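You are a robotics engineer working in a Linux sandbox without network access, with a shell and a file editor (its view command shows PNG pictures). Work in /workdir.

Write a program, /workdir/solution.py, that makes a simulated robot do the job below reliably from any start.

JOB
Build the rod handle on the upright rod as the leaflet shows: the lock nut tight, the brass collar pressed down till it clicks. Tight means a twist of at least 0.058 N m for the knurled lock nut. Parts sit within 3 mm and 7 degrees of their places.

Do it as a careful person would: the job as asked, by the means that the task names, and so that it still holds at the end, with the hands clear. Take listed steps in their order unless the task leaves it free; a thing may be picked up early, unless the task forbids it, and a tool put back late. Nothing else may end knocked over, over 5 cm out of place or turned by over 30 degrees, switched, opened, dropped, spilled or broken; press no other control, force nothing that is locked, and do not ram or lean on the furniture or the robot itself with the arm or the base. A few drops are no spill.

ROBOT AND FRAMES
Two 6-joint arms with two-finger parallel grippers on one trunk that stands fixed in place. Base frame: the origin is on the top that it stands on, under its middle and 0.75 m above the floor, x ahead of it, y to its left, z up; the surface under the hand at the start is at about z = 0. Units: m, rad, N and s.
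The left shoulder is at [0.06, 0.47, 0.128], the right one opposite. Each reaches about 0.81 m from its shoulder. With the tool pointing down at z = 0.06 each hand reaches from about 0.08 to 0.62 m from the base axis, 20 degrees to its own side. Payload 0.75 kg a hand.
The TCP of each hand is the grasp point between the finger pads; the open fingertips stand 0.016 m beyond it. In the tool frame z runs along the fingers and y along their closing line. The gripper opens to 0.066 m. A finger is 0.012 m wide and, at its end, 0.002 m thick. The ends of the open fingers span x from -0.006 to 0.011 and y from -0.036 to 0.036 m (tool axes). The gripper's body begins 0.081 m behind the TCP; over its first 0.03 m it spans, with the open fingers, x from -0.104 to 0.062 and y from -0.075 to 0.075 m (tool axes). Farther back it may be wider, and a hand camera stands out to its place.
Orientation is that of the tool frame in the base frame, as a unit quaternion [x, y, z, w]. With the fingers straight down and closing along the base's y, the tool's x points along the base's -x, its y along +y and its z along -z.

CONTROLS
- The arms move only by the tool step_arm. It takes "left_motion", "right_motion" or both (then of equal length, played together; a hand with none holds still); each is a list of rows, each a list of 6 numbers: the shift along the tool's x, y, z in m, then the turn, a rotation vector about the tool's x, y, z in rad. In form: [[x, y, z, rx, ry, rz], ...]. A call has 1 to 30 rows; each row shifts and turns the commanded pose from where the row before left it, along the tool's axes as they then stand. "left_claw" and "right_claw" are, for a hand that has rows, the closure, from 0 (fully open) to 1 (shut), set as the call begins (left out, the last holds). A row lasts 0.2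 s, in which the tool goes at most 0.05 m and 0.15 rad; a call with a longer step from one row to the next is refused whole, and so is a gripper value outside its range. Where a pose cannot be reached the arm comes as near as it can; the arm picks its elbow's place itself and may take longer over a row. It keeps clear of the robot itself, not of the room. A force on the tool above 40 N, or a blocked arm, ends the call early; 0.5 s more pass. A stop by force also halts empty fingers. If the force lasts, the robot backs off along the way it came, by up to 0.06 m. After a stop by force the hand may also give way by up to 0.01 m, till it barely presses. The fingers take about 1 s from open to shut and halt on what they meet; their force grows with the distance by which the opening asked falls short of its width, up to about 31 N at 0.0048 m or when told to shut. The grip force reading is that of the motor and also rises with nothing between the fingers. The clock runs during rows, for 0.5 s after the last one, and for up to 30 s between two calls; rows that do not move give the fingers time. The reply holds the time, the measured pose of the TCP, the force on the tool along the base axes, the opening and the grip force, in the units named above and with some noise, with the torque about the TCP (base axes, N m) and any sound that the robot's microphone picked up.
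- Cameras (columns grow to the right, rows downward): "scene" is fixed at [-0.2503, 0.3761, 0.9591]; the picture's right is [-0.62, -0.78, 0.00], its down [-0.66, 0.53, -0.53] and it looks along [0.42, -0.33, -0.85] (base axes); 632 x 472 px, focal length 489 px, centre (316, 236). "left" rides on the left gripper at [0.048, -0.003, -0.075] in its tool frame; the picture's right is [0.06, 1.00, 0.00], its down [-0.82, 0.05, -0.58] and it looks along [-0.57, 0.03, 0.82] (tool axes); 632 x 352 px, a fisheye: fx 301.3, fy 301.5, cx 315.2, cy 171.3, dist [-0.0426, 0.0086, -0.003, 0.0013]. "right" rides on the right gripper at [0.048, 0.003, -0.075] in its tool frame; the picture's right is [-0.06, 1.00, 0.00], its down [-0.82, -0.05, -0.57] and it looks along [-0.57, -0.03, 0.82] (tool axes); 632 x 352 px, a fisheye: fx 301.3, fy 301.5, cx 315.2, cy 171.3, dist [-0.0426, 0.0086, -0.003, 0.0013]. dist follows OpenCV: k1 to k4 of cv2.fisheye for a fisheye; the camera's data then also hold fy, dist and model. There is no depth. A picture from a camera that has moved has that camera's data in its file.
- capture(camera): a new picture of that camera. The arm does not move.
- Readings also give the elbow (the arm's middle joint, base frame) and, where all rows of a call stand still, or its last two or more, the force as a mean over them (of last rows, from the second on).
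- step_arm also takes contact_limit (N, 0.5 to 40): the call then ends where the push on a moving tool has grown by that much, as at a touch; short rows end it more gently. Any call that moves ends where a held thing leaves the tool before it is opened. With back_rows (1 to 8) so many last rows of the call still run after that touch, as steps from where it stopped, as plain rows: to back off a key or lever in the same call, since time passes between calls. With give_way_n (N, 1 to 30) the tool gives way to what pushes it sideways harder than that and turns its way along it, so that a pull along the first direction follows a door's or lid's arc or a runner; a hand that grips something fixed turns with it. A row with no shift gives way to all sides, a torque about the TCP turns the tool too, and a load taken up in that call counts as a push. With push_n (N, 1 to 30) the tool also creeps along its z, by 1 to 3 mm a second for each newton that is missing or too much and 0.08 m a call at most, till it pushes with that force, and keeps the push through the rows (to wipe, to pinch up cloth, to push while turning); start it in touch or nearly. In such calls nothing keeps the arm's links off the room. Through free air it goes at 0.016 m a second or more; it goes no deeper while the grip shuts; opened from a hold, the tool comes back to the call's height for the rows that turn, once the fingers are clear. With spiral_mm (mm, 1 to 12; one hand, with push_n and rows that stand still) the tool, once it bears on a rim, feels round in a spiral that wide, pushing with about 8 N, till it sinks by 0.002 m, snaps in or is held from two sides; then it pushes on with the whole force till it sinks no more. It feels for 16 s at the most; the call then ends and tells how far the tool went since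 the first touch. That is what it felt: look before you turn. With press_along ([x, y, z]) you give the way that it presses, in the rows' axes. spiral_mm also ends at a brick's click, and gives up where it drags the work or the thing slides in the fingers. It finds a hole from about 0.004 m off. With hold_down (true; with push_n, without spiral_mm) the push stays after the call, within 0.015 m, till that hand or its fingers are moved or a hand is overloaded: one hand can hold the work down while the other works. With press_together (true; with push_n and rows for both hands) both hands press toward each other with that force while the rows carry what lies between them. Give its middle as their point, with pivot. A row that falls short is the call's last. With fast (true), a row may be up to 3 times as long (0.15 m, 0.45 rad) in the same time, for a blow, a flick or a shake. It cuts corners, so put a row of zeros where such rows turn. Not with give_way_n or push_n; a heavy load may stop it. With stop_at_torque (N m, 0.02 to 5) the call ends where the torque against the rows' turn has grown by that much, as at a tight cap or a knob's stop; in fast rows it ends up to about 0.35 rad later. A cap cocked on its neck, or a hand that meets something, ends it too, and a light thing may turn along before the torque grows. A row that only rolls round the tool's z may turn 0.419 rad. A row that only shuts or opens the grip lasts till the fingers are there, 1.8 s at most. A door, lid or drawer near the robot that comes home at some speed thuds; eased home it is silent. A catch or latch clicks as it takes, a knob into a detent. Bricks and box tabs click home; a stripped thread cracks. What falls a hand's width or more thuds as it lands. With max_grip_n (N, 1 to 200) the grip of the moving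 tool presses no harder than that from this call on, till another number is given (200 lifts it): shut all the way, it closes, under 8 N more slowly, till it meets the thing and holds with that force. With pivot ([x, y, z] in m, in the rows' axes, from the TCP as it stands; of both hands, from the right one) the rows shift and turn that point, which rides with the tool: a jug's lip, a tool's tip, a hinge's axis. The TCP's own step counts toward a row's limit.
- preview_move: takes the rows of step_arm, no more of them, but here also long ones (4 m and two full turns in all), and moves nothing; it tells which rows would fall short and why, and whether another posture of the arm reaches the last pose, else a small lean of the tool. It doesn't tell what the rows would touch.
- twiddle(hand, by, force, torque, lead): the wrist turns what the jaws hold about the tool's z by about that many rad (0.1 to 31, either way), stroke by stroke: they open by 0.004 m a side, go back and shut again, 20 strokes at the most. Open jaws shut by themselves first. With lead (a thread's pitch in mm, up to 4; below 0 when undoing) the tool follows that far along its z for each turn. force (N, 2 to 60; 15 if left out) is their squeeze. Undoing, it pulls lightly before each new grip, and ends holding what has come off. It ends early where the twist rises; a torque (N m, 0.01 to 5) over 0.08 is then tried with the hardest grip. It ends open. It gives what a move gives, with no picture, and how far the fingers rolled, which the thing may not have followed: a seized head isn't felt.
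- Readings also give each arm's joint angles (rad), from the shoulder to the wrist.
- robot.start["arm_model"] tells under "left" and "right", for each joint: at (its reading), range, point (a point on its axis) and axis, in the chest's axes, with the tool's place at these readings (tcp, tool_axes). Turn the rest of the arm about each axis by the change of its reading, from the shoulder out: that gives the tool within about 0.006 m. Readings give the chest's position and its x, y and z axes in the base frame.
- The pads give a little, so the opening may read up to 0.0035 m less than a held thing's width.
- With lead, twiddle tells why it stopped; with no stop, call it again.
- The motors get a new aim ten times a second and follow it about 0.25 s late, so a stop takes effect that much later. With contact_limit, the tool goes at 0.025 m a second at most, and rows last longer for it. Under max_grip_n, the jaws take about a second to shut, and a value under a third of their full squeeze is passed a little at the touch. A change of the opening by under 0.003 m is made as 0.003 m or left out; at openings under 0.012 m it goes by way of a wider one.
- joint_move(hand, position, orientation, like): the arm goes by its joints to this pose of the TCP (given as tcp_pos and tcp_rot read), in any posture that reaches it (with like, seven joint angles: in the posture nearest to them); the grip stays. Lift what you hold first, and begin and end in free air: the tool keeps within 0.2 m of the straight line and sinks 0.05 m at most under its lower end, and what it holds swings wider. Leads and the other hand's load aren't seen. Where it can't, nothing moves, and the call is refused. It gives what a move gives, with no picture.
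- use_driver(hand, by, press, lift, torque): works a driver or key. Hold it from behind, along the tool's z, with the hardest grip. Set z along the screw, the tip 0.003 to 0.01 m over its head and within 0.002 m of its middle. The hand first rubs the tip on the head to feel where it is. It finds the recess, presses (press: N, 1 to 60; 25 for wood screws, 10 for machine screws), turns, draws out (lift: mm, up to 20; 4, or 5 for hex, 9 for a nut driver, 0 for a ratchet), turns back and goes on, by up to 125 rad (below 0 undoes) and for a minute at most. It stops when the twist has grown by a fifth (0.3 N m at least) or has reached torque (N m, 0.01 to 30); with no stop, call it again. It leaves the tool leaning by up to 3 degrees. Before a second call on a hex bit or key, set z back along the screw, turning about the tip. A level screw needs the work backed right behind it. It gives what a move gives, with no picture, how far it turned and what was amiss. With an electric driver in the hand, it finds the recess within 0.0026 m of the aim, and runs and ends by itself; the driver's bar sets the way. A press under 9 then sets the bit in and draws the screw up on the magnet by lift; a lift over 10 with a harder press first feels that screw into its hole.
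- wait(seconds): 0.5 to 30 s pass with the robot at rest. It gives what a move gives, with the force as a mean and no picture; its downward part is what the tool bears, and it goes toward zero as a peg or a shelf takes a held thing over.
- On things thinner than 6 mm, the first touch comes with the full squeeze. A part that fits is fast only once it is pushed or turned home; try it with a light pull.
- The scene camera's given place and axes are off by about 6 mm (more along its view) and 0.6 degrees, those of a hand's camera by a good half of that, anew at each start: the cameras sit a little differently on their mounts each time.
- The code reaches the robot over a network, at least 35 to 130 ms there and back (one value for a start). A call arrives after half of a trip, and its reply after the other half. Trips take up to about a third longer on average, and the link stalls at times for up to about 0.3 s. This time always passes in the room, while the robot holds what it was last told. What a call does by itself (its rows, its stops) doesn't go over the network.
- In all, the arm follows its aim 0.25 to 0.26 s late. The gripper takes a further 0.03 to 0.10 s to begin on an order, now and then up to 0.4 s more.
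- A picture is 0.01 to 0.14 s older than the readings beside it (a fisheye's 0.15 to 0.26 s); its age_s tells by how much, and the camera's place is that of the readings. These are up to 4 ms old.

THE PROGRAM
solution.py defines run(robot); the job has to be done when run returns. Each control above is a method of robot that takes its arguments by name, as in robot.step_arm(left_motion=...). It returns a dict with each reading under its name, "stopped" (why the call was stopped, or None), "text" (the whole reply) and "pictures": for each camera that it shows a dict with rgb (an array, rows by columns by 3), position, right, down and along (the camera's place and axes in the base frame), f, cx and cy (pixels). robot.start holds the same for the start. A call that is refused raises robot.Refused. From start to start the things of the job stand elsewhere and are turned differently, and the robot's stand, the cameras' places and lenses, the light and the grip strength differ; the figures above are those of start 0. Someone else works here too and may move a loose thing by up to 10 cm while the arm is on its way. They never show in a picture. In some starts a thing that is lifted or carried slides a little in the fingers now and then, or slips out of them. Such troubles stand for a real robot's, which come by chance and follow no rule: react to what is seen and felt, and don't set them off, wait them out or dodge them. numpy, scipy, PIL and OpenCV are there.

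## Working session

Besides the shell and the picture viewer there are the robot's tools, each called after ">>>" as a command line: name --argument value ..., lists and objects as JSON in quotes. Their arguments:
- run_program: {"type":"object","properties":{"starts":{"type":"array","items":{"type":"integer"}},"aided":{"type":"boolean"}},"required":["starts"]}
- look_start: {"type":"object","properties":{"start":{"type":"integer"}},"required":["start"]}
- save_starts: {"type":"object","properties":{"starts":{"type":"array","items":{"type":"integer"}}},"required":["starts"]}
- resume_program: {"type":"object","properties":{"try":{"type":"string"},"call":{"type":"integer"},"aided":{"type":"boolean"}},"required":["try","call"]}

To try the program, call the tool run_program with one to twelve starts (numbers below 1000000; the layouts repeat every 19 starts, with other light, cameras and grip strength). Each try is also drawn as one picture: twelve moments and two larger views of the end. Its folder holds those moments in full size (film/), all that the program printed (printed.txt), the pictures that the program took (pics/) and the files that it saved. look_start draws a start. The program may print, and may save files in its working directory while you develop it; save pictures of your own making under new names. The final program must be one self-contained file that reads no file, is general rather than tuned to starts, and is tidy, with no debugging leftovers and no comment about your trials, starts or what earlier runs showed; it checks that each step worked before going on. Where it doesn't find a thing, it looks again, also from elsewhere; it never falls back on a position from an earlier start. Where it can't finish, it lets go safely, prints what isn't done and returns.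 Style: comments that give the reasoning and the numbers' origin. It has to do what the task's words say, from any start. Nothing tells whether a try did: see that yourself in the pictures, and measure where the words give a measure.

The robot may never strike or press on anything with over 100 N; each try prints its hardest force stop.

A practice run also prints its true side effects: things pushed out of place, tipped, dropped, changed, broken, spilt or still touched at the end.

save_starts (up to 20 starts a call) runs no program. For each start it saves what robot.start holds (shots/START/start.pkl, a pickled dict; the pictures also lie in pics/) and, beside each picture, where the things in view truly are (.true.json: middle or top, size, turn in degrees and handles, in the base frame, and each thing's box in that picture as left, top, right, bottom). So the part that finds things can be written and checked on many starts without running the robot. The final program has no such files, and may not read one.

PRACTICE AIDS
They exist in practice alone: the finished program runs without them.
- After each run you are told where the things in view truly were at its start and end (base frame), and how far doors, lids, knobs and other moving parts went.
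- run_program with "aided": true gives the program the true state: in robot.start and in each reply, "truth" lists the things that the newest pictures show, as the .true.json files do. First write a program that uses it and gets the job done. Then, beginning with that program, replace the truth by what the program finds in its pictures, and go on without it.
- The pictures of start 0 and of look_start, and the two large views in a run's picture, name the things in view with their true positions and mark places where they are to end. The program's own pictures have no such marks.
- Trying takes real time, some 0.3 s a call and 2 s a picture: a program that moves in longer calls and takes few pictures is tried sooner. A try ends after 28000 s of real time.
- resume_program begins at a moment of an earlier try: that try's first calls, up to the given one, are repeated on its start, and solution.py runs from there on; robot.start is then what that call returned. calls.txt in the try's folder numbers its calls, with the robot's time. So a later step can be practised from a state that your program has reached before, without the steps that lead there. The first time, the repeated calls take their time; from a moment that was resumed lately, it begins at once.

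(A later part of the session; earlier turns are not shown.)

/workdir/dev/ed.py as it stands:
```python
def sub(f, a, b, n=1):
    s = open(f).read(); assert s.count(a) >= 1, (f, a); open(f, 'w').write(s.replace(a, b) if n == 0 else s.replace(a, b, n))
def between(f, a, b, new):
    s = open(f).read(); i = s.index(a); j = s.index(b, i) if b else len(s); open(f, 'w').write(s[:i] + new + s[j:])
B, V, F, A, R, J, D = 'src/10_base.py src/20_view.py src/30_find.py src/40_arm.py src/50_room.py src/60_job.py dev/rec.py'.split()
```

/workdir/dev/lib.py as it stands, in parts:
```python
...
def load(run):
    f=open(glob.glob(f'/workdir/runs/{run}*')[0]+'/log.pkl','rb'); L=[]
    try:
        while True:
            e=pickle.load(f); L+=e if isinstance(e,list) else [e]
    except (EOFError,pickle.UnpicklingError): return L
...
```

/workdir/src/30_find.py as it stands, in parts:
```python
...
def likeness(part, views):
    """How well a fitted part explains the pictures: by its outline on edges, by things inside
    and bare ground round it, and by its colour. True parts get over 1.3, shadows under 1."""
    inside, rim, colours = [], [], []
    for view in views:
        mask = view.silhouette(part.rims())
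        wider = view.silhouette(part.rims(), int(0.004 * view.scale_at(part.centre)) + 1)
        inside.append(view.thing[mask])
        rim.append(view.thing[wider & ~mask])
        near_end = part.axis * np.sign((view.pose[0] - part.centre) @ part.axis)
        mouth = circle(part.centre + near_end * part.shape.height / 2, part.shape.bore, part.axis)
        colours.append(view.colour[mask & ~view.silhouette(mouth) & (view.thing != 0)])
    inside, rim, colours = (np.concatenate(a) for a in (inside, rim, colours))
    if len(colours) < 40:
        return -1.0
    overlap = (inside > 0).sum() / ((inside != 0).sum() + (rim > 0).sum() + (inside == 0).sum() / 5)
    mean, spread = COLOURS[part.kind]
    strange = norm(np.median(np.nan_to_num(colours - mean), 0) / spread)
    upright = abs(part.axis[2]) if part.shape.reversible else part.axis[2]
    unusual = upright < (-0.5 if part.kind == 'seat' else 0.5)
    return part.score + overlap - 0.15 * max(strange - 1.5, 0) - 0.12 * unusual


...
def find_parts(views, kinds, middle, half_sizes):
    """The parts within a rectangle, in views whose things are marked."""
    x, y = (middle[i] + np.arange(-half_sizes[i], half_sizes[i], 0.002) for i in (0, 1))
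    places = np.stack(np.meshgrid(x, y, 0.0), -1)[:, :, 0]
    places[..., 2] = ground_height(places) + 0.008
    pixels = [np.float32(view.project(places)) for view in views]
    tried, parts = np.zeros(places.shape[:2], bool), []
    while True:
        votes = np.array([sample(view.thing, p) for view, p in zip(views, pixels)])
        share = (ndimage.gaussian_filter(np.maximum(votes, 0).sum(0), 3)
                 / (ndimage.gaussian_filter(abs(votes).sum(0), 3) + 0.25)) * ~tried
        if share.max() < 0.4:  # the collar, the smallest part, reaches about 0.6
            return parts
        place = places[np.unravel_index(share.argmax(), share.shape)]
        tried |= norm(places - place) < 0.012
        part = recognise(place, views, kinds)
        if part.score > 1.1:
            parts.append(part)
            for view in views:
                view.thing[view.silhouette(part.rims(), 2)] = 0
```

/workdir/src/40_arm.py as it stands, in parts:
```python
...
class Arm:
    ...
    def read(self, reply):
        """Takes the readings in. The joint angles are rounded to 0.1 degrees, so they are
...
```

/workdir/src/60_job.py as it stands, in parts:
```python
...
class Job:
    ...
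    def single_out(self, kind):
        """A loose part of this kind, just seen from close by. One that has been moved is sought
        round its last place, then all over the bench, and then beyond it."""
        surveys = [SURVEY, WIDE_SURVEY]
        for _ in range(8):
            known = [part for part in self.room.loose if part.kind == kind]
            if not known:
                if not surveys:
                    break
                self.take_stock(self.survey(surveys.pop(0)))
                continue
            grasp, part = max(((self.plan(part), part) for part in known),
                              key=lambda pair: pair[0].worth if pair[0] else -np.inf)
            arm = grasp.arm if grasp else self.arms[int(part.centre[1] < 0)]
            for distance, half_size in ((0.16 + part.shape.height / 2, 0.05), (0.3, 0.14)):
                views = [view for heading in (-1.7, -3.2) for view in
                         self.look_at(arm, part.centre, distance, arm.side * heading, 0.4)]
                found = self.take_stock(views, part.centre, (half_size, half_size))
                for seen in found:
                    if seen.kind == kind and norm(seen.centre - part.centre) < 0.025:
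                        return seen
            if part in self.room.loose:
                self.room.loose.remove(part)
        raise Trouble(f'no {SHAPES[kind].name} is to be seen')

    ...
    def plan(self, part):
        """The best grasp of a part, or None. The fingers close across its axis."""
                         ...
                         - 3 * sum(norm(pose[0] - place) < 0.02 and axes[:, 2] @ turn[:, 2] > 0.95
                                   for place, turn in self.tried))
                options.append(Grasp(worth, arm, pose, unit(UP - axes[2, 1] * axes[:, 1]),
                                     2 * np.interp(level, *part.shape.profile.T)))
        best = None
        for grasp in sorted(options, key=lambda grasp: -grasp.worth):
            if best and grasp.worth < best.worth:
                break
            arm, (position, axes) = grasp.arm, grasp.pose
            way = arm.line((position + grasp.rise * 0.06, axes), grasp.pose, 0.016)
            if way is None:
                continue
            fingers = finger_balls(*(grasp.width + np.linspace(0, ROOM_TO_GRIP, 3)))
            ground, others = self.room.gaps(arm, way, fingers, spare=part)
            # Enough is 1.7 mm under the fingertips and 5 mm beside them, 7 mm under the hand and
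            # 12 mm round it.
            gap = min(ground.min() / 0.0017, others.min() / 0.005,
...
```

```bash
cd /workdir; python3 - <<'E'
exec(open('dev/ed.py').read())
sub(F,"        if part.score > 1.1:","        if part.score > 1.15:")
sub(F,"True parts get over 1.3, shadows under 1.","True parts get 1.2 to 1.8, shadows less.")
sub(J,'''            grasp, part = max(((self.plan(part), part) for part in known),
''','''            known = [part for part in known if part.score > 1.3] or known  # doubtful ones last
            grasp, part = max(((self.plan(part), part) for part in known),
''')
import glob,json
P=sorted(glob.glob('runs/034_start115/pics/*.json'),key=lambda p:int(p.split('/')[-1].split('_')[0]))
print(' | '.join(p.split('/')[-1][:-5].replace('_left','l').replace('_right','r')+' %d,%d,%d'%tuple(round(x*100) for x in json.load(open(p))['position']) for p in P[22:]))
E
```

```text
075l 12,25,18 | 079l 16,23,17 | 083l 11,21,15 | 087l 11,21,13 | 094l 11,20,15 | 098l 20,6,36 | 101l 20,5,35 | 112l 19,2,33 | 117l 19,2,35 | 131l 19,2,32 | 138l 21,9,17 | 142l 35,37,16 | 145l 41,31,16 | 149l 37,32,14 | 152l 37,32,12 | 159l 37,32,14 | 162l 21,6,36 | 165l 20,5,35 | 177l 19,2,32 | 184l 22,9,19 | 187l 8,17,17 | 191l 11,11,16 | 194l 3,13,15 | 197l 3,13,12 | 204l 3,13,15 | 207l 21,6,36 | 210l 20,5,34 | 222l 19,2,33 | 229l 22,9,20 | 232l 28,13,17 | 235l 33,6,17 | 238l 29,8,15 | 243l 29,8,13 | 249l 29,8,15 | 252l 20,6,36 | 256l 20,4,35 | 266l 19,2,32 | 273l 21,9,21 | 277l 12,8,21 | 283r 19,-17,17 | 286r 22,-16,16 | 290r 18,-14,16 | 293r 18,-14,13 | 302r 18,-14,16 | 307r 20,-6,35 | 310r 20,-5,34 | 320r 19,-2,31 | 327r 20,-12,19 | 331l 22,30,17 | 334l 27,24,17 | 338l 23,25,15 | 343l 23,24,13 | 349l 24,25,15 | 352l 21,6,36 | 355l 20,5,35 | 365l 19,2,32 | 371l 22,12,21 | 376r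 22,-31,20 | 379r 25,-25,22 | 382r 24,-27,16 | 387r 24,-27,14 | 397r 24,-27,17 | 400r 20,-6,37 | 403r 20,-4,36 | 422r 19,-2,32 | 429r 21,-12,23 | 432r 16,-27,17 | 435r 23,-25,15 | 438r 19,-24,15 | 441r 19,-24,12 | 451r 19,-24,15 | 454r 20,-6,35 | 457r 19,-4,35 | 468r 18,-2,31 | 471r 19,-2,28 | 484r 18,-2,26 | 489r 21,-12,25 | 492r 7,-26,17 | 495r 12,-23,15 | 499l 7,-21,15 | 506l 7,-21,13 | 513l 7,-21,14 | 521l 22,12,28 | 526l 10,10,27 | 531r 7,-25,16 | 534r 12,-23,15 | 537r 9,-22,15 | 540r 9,-22,12 | 548r 9,-22,15 | 551r 20,-6,35 | 554r 20,-4,34 | 571r 18,-2,31 | 574r 18,-2,28 | 584r 18,-2,26 | 590r 21,-12,26 | 594l 22,9,29 | 599r 19,-10,19 | 602r 19,-6,18 | 609l 16,-5,26 | 617l 16,-4,26 | 625l 17,-4,25 | 632l 16,-4,26 | 643l 16,-4,25 | 657l 16,-4,26 | 665l 16,-4,26 | 672l 16,-4,25 | 698l 22,12,28 | 702l 1,22,17 | 706l 8,20,16 | 709l 0,18,15 | 717l 0,18,12 | 722l 0,18,14 | 726l 21,6,36 | 729l 20,5,35 | 742l 19,2,32 | 748l 22,12,29 | 751l 16,32,21 | 755l 14,28,16 | 758l 7,30,15 | 763l 7,30,12 | 769l 7,30,15 | 772l 21,6,36 | 775l 20,5,35 | 788l 19,2,32 | 794l 22,12,30 | 800r 31,-13,20 | 803r 31,-13,20 | 806r 32,-16,28 | 809r 31,-16,28 | 813r 34,-4,16 | 817r 34,-5,12 | 823r 34,-5,15 | 827r 20,-6,35 | 830r 19,-4,34 | 844r 18,-2,32 | 850r 21,-11,30 | 853r 13,-27,16 | 856r 18,-26,15 | 859r 14,-25,15 | 862r 14,-25,12 | 868r 15,-25,15 | 871r 21,-6,35 | 874r 19,-4,35 | 888r 18,-2,32 | 894r 21,-11,31 | 899l 21,11,33 | 902l 19,2,36 | 907l 19,2,34
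```

```bash
cd /workdir && ls && wc -l src/* && cat dev/final.sh && grep -n "def plan" -A90 src/50_room* | head -220
```

```text
__pycache__
bench
bn18.txt
bn2.txt
debug.txt
dev
keep_027.py
keep_034.py
log.pkl
pics
runs
shots
solution.py
src
src_034
start0
v
  180 src/10_base.py
  286 src/20_view.py
  258 src/30_find.py
  298 src/40_arm.py
  185 src/50_room.py
  560 src/60_job.py
 1767 total
cd /workdir
cat src/[1-6]*.py | grep -v "^ *dbg(" > solution.py
python3 -m py_compile solution.py && grep -n "dbg\|traceback" solution.py
awk 'length > 100 {print FILENAME": "FNR": "length}' solution.py
python3 -m pyflakes solution.py 2>/dev/null
wc solution.py
```

```bash
cd /workdir && cat src/10_base.py src/20_view.py
```

```text
"""Builds the fishing-rod handle on the upright rod, as the leaflet shows.

The arms read their own pose too coarsely for a 9 mm rod, so each hand's camera is first
located against the work board, the stand and the rod, and a model of the arm's errors is fitted
to that. Each part is then found, looked at closely, taken with a leaning hand (so that the rod
passes in front of the gripper), measured in the fingers, threaded, led down and checked.

All places are in the bench frame: its origin is on the table under the rod, z is up and y runs
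along the board. Units are m, rad, N and s. A pose is a pair (position, rotation matrix).
"""
from contextlib import suppress
from dataclasses import dataclass
from itertools import product, takewhile

import cv2
import numpy as np
from scipy import ndimage
from scipy.optimize import least_squares
from scipy.sparse.csgraph import dijkstra
from scipy.spatial.transform import Rotation

# ---------------------------------------------------------------------------------------------
# The kit. Sizes are measured in calibrated hand-camera pictures.
# ---------------------------------------------------------------------------------------------

# The leaflet's steps 2 to 13.
ORDER = ['rubber', 'pale', 'pale', 'dark', 'pale', 'dark', 'seat', 'hood', 'nut',
         'dark', 'pale', 'cone', 'collar']


class Shape:
    """A turned body: its outline as (height, radius) from the foot up, and its bore, in mm."""

    def __init__(self, name, outline_mm, bore_mm):
        self.name = name
        self.profile = np.array(outline_mm, float) / 1000
        self.bore = bore_mm / 1000
        self.height = self.profile[-1, 0]
        self.radius = self.profile[:, 1].max()
        self.profile[:, 0] -= self.height / 2  # heights count from the middle
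        self.reversible = np.allclose(self.profile[:, 1], self.profile[::-1, 1])


SHAPES = {
    'rubber': Shape('rubber butt ring', [(0, 15.7), (12, 15.7)], 5.0),
    'pale': Shape('pale cork ring', [(0, 15), (12.7, 15)], 5.0),
    'dark': Shape('dark cork ring', [(0, 15), (12.7, 15)], 5.0),
    'seat': Shape('reel seat', [(0, 13.5), (15, 13.5), (15, 11.8), (38, 11.8), (38, 9.4),
                                (66, 9.4)], 5.0),
    'hood': Shape('sliding hood', [(0, 13.5), (14, 13.5)], 10.0),
    'nut': Shape('knurled lock nut', [(0, 13.7), (11, 13.7)], 10.0),
    'cone': Shape('cork nose cone', [(0, 15), (8, 15), (20, 9.8)], 5.0),
    'collar': Shape('brass collar', [(0, 9), (9, 8)], 4.8),
    'peg': Shape('small peg of the board', [(0, 4), (5, 4)], 0),
    'stud': Shape('large peg of the board', [(0, 8.5), (5, 8.5)], 0),
}

BOARD = (0.120, 0.290, 0.010)    # half sizes along x and y, and the height of the top
STAND = (0.0541, 0.0691, 0.026)  # the same for the red plate, inside its 1 mm bevel
FLANGE_TOP = 0.036               # where the first part comes to rest
ROD_TOP, ROD_RADIUS = 0.239, 0.0045
TAPER, TIP_RADIUS = 0.0045, 0.0024

UP = np.array([0.0, 0.0, 1.0])


class Trouble(Exception):
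    """A step did not work; it may be tried again."""


# A fit to a picture that shows nothing of use ends in one of the other two.
TROUBLES = (Trouble, ValueError, cv2.error)


# ---------------------------------------------------------------------------------------------
# Geometry
# ---------------------------------------------------------------------------------------------

def norm(v):
    return np.linalg.norm(v, axis=-1)


def unit(v):
    v = np.asarray(v, float)
    return v / (norm(v)[..., None] + 1e-12)


def angle_between(a, b):
    return np.arccos(np.clip(unit(a) @ unit(b), -1, 1))


def rotation(vector):
    return Rotation.from_rotvec(vector).as_matrix()


def rotation_vector(matrix):
    return Rotation.from_matrix(matrix).as_rotvec()


def about(axis, angle):
    """Rotation matrices about the coordinate axis 0, 1 or 2."""
    i, j = (axis + 1) % 3, (axis + 2) % 3
    m = np.zeros(np.shape(angle) + (3, 3))
    m[..., axis, axis] = 1
    m[..., i, i] = m[..., j, j] = np.cos(angle)
    m[..., j, i], m[..., i, j] = np.sin(angle), -np.sin(angle)
    return m


def frame_on(axis):
    """A rotation whose z is the given axis and whose y is level."""
    return about(2, np.arctan2(axis[1], axis[0])) @ about(1, np.arctan2(norm(axis[:2]), axis[2]))


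def circle(centre, radius, axis=UP):
    return centre + radius * about(2, np.arange(24) * np.pi / 12)[..., 0] @ frame_on(axis).T


def swing(a, b):
    """The shortest rotation that takes direction a to b."""
    return rotation(unit(np.cross(a, b)) * angle_between(a, b))


def leaning(heading, lean):
    """A hand that points toward the heading, `lean` off straight down, its camera on top."""
    return about(2, heading) @ about(1, -lean) @ about(0, np.pi)


def compose(a, b):
    return a[0] + a[1] @ b[0], a[1] @ b[1]


def inverse(a):
    return -a[1].T @ a[0], a[1].T


def nudged(pose, step):
    """The pose shifted by step[:3] and turned about its own origin by step[3:]."""
    return pose[0] + step[:3], rotation(step[3:]) @ pose[1]


def over(points, plate, more=0.0):
    return (abs(points[..., 0]) < plate[0] + more) & (abs(points[..., 1]) < plate[1] + more)


def ground_height(points):
    """The height of the table, board or stand under the points."""
    return np.maximum(over(points, BOARD) * BOARD[2], over(points, STAND) * STAND[2])


@dataclass(eq=False)
class Part:
    """A part's middle and axis (foot to top), and how well a picture bore that out (0 to 1)."""
    kind: str
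    centre: np.ndarray
    axis: np.ndarray
    score: float = 0.0

    @property
    def shape(self):
        return SHAPES[self.kind]

    @property
    def foot(self):
        return self.centre - self.axis * self.shape.height / 2

    def moved(self, pose):
        return Part(self.kind, pose[0] + pose[1] @ self.centre, pose[1] @ self.axis, self.score)

    def rims(self):
        """Points round each corner of the outline."""
        return np.vstack([circle(self.centre + self.axis * h, r, self.axis)
                          for h, r in self.shape.profile])


# The wooden pegs that stand on the board.
PEGS = [Part(kind, np.array([x, y, 12.5]) / 1000, UP) for kind, x, row in (
    ('peg', -85, (130, 260)), ('peg', -20, (-205, 130, 195, 260)),
    ('peg', 45, (-205, -135, 130, 195, 260)),
    ('stud', -85, (-135,)), ('stud', -20, (-135,))) for y in row]

# ---------------------------------------------------------------------------------------------
# Pictures, and fitting known outlines to them
# ---------------------------------------------------------------------------------------------

def sample(image, pixels):
    """The image at fractional (column, row) places."""
    grid = pixels.reshape(-1, pixels.shape[-2], 2).astype(np.float32)
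    values = cv2.remap(image, grid, None, cv2.INTER_LINEAR, borderMode=cv2.BORDER_REPLICATE)
    return values.reshape(pixels.shape[:-1] + image.shape[2:])


class View:
    """A picture with its lens and its camera's pose (axes: right, down, along)."""

    def __init__(self, picture, pose):
        self.pose = pose
        self.focal = np.array([picture['f'], picture.get('fy', picture['f'])])
        self.middle = np.array([picture['cx'], picture['cy']])
        self.fisheye = picture.get('dist')
        self.image = cv2.GaussianBlur(np.asarray(picture['rgb'], np.float32), (0, 0), 0.7)
        self.free = np.zeros(self.image.shape[:2], np.uint8)  # 0 where the view is blocked
        self.free[2:-2, 2:-2] = 1

    def log(self):
        """In logarithms light and colour cast are mere offsets; the 12 calms the dark's grain."""
        return np.log(self.image + 12)

    def _stretch(self, angle):
        return 1 + sum(k * angle ** (2 * i + 2) for i, k in enumerate(self.fisheye))

    def project(self, points, pose=None):
        position, axes = pose or self.pose
        p = (points - position) @ axes
        if self.fisheye is None:
            return p[..., :2] / p[..., 2:] * self.focal + self.middle
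        angle = np.arctan2(norm(p[..., :2]), p[..., 2])[..., None]
        return unit(p[..., :2]) * angle * self._stretch(angle) * self.focal + self.middle

    def on_plane(self, pixels, height):
        """Where the pixels' rays meet a level plane."""
        x = (np.asarray(pixels, float) - self.middle) / self.focal
        radius = norm(x)[..., None]
        angle = np.arctan(radius)
        if self.fisheye is not None:
            for _ in range(6):
                angle = radius / self._stretch(angle)
        ray = np.concatenate([unit(x) * np.sin(angle), np.cos(angle)], -1) @ self.pose[1].T
        return self.pose[0] + ray * (height - self.pose[0][2]) / np.minimum(ray[..., 2:], -1e-3)

    def scale_at(self, point):
        """Pixels per metre."""
        return self.focal[0] / norm(point - self.pose[0])

    def sees(self, pixels):
        return sample(self.free, pixels) > 0

    def silhouette(self, points, border=0):
        """A mask of the hull of the points, `border` pixels wider."""
        hull = cv2.convexHull(np.round(self.project(points)).astype(np.int32))
        mask = cv2.fillConvexPoly(np.zeros_like(self.free), hull, 1)
        return cv2.polylines(mask, [hull], True, 1, 2 * border + 1) > 0

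    def across(self, points, tangents):
        """The pixels of points on edges, and the edges' normals in the picture."""
        pixels = self.project(points)
        along = self.project(points + 2e-4 * tangents) - pixels
        return pixels, unit(np.c_[-along[:, 1], along[:, 0]])

    def nearest_edges(self, pixels, normals, reach, strength=None):
        """Looks along each normal for a strong, near edge. Gives its pixel and its strength."""
        offsets = np.arange(-reach - 0.5, reach + 0.6, 0.5)
        line = pixels[:, None] + normals[:, None] * offsets[:, None]
        half = normals[:, None] / 2
        if strength is None:
            g = norm(sample(self.image, line + half) - sample(self.image, line - half))
        else:
            g = strength(line, half)
        peaks = g[:, 1:-1] * ((g[:, 1:-1] >= g[:, 2:]) & (g[:, 1:-1] > g[:, :-2]))
        i = np.arange(len(pixels))
        k = (peaks * np.exp(-(offsets[1:-1] / reach) ** 2)).argmax(1) + 1
        before, after = g[i, k - 1], g[i, k + 1]
        vertex = (before - after) / (2 * (before + after) - 4 * g[i, k] - 1e-6)
        found = pixels + normals * (offsets[k] + 0.5 * np.clip(vertex, -1, 1))[:, None]
        return found, peaks[i, k - 1] * self.sees(found) * self.sees(pixels)


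EDGE = 4.0  # grey levels per pixel; the cameras' grain stays below this


def fit_step(pixels_of, found, normals, tolerance, prior):
    """A robust least-squares step that brings model edges onto found ones.

    pixels_of(step) gives the model's pixels and prior(step) the other residuals, in standard
    deviations. Returns the step and the information that the edges alone give about it."""
    def misses(step):
        return ((pixels_of(step) - found) * normals).sum(1) / tolerance

    zero = np.zeros(6)
    miss, pull = misses(zero), prior(zero)
    slope = np.array([misses(e) - miss for e in np.eye(6) * 1e-6]).T / 1e-6
    pull_slope = np.array([prior(e) - pull for e in np.eye(6) * 1e-6]).T / 1e-6
    step = zero
    for softness in (9, 4, 1, 1, 1):
        weighted = slope.T / (1 + (miss + slope @ step) ** 2 / softness)
        step = -np.linalg.solve(weighted @ slope + pull_slope.T @ pull_slope,
                                weighted @ miss + pull_slope.T @ pull)
    return step, weighted @ slope


def visible(profile, bore, eye, points):
    """Which points on a turned body the body itself does not hide (all in its own frame)."""
    way = points[:, None] + unit(eye - points)[:, None] * np.geomspace(4e-4, 0.1, 22)[:, None]
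    radius = norm(way[..., :2])
    wall = np.interp(way[..., 2], profile[:, 0], profile[:, 1], 0, 0)
    return ~((radius < wall - 2e-5) & (radius > bore + 2e-5)).any(1)


def turned_edges(profile, bore, eye, spacing):
    """Points and tangents of the rims and flanks that an eye sees of a turned body."""
    points, tangents = [], []
    mouths = [(profile[0, 0], bore), (profile[-1, 0], bore)] if bore else []
    for h, r in list(profile) + mouths:
        a = np.linspace(0, 2 * np.pi, max(10, int(2 * np.pi * r / spacing)), endpoint=False)
        points.append(np.c_[r * np.cos(a), r * np.sin(a), h + 0 * a])
        tangents.append(np.c_[-np.sin(a), np.cos(a), 0 * a])
    aside = norm(eye[:2]) + 1e-9
    for (h0, r0), (h1, r1) in zip(profile, profile[1:]):
        if h1 == h0:
            continue
        grazing = (r0 + (r1 - r0) / (h1 - h0) * (eye[2] - h0)) / aside
        if abs(grazing) > 0.97:
            continue
        count = max(1, int((h1 - h0) * aside / norm(eye - UP * (h0 + h1) / 2) / spacing))
        for a in np.arctan2(eye[1], eye[0]) + np.array([-1, 1]) * np.arccos(grazing):
            out = np.array([np.cos(a), np.sin(a), 0])
            low, run = out * r0 + UP * h0, out * (r1 - r0) + UP * (h1 - h0)
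            points.append(low + run * (np.arange(count)[:, None] + 0.5) / count)
            tangents.append(np.tile(unit(run), (count, 1)))
    points, tangents = np.vstack(points), np.vstack(tangents)
    seen = visible(profile, bore, eye, points)
    return points[seen], tangents[seen]


def plate_edges(plate, spacing):
    """Points round the top of the board or the stand, and their outward directions."""
    points, outward = [], []
    for axis, sign in ((0, 1), (0, -1), (1, 1), (1, -1)):
        run = np.arange(0.008 - plate[1 - axis], plate[1 - axis] - 0.007, spacing)[:, None]
        out = np.eye(3)[axis] * sign
        points.append(out * plate[axis] + np.eye(3)[1 - axis] * run + UP * plate[2])
        outward.append(np.tile(out, (len(run), 1)))
    return np.vstack(points), np.vstack(outward)


def bench_edges(view, reach, bare_from):
    """Matches the edges of board, pegs, stand and rod. Gives points, pixels and normals."""
    warmth = view.log() @ np.float32([1, 0, -1])
    red = view.image[..., 0]
    eye = view.pose[0]
    matches = []
    # Outward, the blue board gives way to the warmer table and the red stand to the blue board.
    for plate, spacing, sign, least in ((BOARD, 0.005, 1, 0.2), (STAND, 0.003, -1, 0.5)):
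        points, outward = plate_edges(plate, spacing)
        if reach < 10:  # the flanks blur the edges that face the camera
            averted = (unit(eye - points) * outward).sum(1) < 0.05
            points, outward = points[averted], outward[averted]

        def strength(line, half):
            change = sample(warmth, line + 8 * half) - sample(warmth, line - 8 * half)
            step = sample(red, line + half) - sample(red, line - half)
            return np.maximum(sign * step, 0) * (sign * change > least)

        pixels, normals = view.across(points, np.cross(UP, outward))
        matches.append((points, normals, *view.nearest_edges(pixels, normals, reach, strength)))
    if reach < 5:
        ring = about(2, np.arange(8) * np.pi / 4)
        points = np.vstack([peg.foot + UP * peg.shape.height + ring[..., 0] * peg.shape.radius
                            for peg in PEGS])
        pixels, normals = view.across(points, np.tile(ring[..., 1], (len(PEGS), 1)))
        found, strengths = view.nearest_edges(pixels, normals, reach)
        matches.append((points, normals, found, strengths * (view.scale_at(points) > 750)))
    if reach < 10 and bare_from < ROD_TOP - 2 * TAPER:
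        rod = np.array([(bare_from, ROD_RADIUS), (ROD_TOP - TAPER, ROD_RADIUS),
                        (ROD_TOP, TIP_RADIUS)])
        points, tangents = turned_edges(rod, 0, eye, 0.0008)
        keep = (points[:, 2] > ROD_TOP - 0.04) | (np.arange(len(points)) % 3 == 0)
        keep &= points[:, 2] > bare_from + 0.002
        points, tangents = points[keep], tangents[keep]
        pixels, normals = view.across(points, tangents)
        outward = np.sign(((pixels - view.project(points * UP)) * normals).sum(1, keepdims=True))

        def rod_strength(line, half):
            """The rod is black; knowing that, one of its flanks is not taken for the other."""
            change = sample(view.image, line + half) - sample(view.image, line - half)
            return norm(change) * ((outward * change.sum(2) > 0) | (tangents[:, 2:] < 0.99))

        matches.append((points, normals, *view.nearest_edges(pixels, normals, reach, rod_strength)))
    points, normals, found, strengths = (np.concatenate(m) for m in zip(*matches))
    good = strengths > EDGE
    return points[good], found[good], normals[good]


def locate_camera(view, doubt, bare_from):
    """Corrects the view's pose against the bench. `doubt` is how far off (m) it may be; its
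    turn may be off by 3 rad per metre of that. Returns the edges' information and number."""
    guess = view.pose
    spread = np.repeat([doubt, 3 * doubt], 3)
    for reach in [r for r in (50, 35, 22, 12) if r < doubt * 4000] + [8, 6, 4, 2.5, 2]:
        points, found, normals = bench_edges(view, reach, bare_from)
        so_far = np.r_[view.pose[0] - guess[0], rotation_vector(view.pose[1] @ guess[1].T)]
        # Neighbouring edge points err alike, so the guess counts three times as sure as it is.
        step, information = fit_step(lambda s: view.project(points, nudged(view.pose, s)), found,
                                     normals, reach / 4, lambda s: 3 * (so_far + s) / spread)
        view.pose = nudged(view.pose, step)
    on_edge = abs(((view.project(points) - found) * normals).sum(1)) < 0.8
    return information / 9, int(on_edge.sum())


# A finger in the hand's frame, with y counted outward from its gripping face (from the hand
# cameras' pictures; the task gives the tip's z): the corners of its blade and of its knuckle.
FINGER_BACK, FINGER_TIP_TOP = (0.0199, 0.0121, -0.0309), (0.0081, 0.0, 0.016)
FINGER_TIP_LOW, FINGER_BELLY = (-0.0022, 0.0, 0.016), (-0.0116, 0.0, -0.0409)
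FINGER_BLADE = [FINGER_BACK, FINGER_TIP_TOP, FINGER_TIP_LOW, FINGER_BELLY, (-0.016, 0, -0.065),
                (0.024, 0.016, -0.045), (0.02, 0, -0.065)]
FINGER_KNUCKLE = [(0.024, 0, -0.043), (0.0305, 0, -0.05), (0.0305, 0.02, -0.05),
                  (0.02, 0.03, -0.075), (-0.016, 0, -0.065), (0, 0.02, -0.085)]


def finger_points(corners, opening, side):
    return (np.array(corners) + [0, opening / 2, 0]) * [1, side, 1]


def locate_on_hand(views, opening):
    """The camera's place in the hand's frame, from the dark outline of the open fingers.
    The views come with the camera's nominal pose in that frame."""
    points, tangents = [], []
    for side in (-1, 1):
        corners = finger_points(FINGER_BLADE[:4], opening, side)
        for a, b, count in zip(corners, corners[1:], (20, 12, 20)):
            points.append(a + (b - a) * np.linspace(0.1, 0.9, count)[:, None])
            tangents.append(np.tile(unit(b - a) * side, (count, 1)))
    points, tangents = np.vstack(points), np.vstack(tangents)
    view = views[0]
    view.image = np.mean([v.image for v in views], axis=0)  # only the fingers stay sharp
    grey = np.log(cv2.GaussianBlur(view.image.mean(2), (0, 0), 1.3) + 15)
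    normals = view.across(points, tangents)[1]
    # The mounts are off by about 3 mm along each axis; search four times that.
    shifts, fits = np.array(list(product(range(-12, 13), repeat=3))) / 1000, []
    for some in np.split(shifts, 25):
        pixels = view.project(points - some[:, None])
        contrast = sample(grey, pixels + 2.5 * normals) - sample(grey, pixels - 2.5 * normals)
        fits.append(np.clip(contrast, -0.4, 0.4).mean(1))
    view.pose = (view.pose[0] + shifts[np.argmax(fits)], view.pose[1])
    for reach in (4, 3, 2):
        pixels, normals = view.across(points, tangents)
        found = view.nearest_edges(pixels, normals, reach)[0]
        step = fit_step(lambda s: view.project(points, nudged(view.pose, s)), found, normals,
                        reach / 4, lambda s: s / np.repeat([0.003, 1e-5], 3))[0]
        view.pose = nudged(view.pose, step)
    return view.pose


def find_bench(picture):
    """How clearly the stand is seen (1.6 to 2.2 in full view, other things get under 0.8), and
    the bench's pose in the robot's base frame, to about 1 cm."""
    axes = np.c_[picture['right'], picture['down'], picture['along']]
    view = View(picture, (np.array(picture['position']), axes))
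    cell = 0.002
    x, y = np.meshgrid(np.arange(-0.05, 0.55, cell), np.arange(-0.6, 0.6, cell), indexing='ij')
    places = np.stack([x, y, 0 * x + STAND[2]], -1)
    top_down = sample(view.log(), view.project(places))
    warmth = top_down[..., 0] - top_down[..., 2]
    redness = top_down[..., 0] - top_down[..., 1]
    # The stand is the rectangle of its size that is redder and warmer than what borders it.
    u, v = np.meshgrid(*[np.arange(-55, 56) * cell] * 2, indexing='ij')
    best = (0.0, None)
    for turn in np.radians(np.arange(-30, 31, 2)):
        local = np.stack([u, v, 0 * u], -1) @ about(2, turn)
        beyond = np.maximum(abs(local[..., 0]) - STAND[0], abs(local[..., 1]) - STAND[1])
        inner, outer = (beyond < 0) & (beyond > -0.02), (beyond > 0) & (beyond < 0.02)
        fit = cv2.filter2D(warmth + redness, -1, inner / inner.sum() - outer / outer.sum())
        i = np.unravel_index(fit.argmax(), fit.shape)
        best = max(best, (fit[i], (places[i] * [1, 1, 0], about(2, turn))), key=lambda b: b[0])
    return best
```

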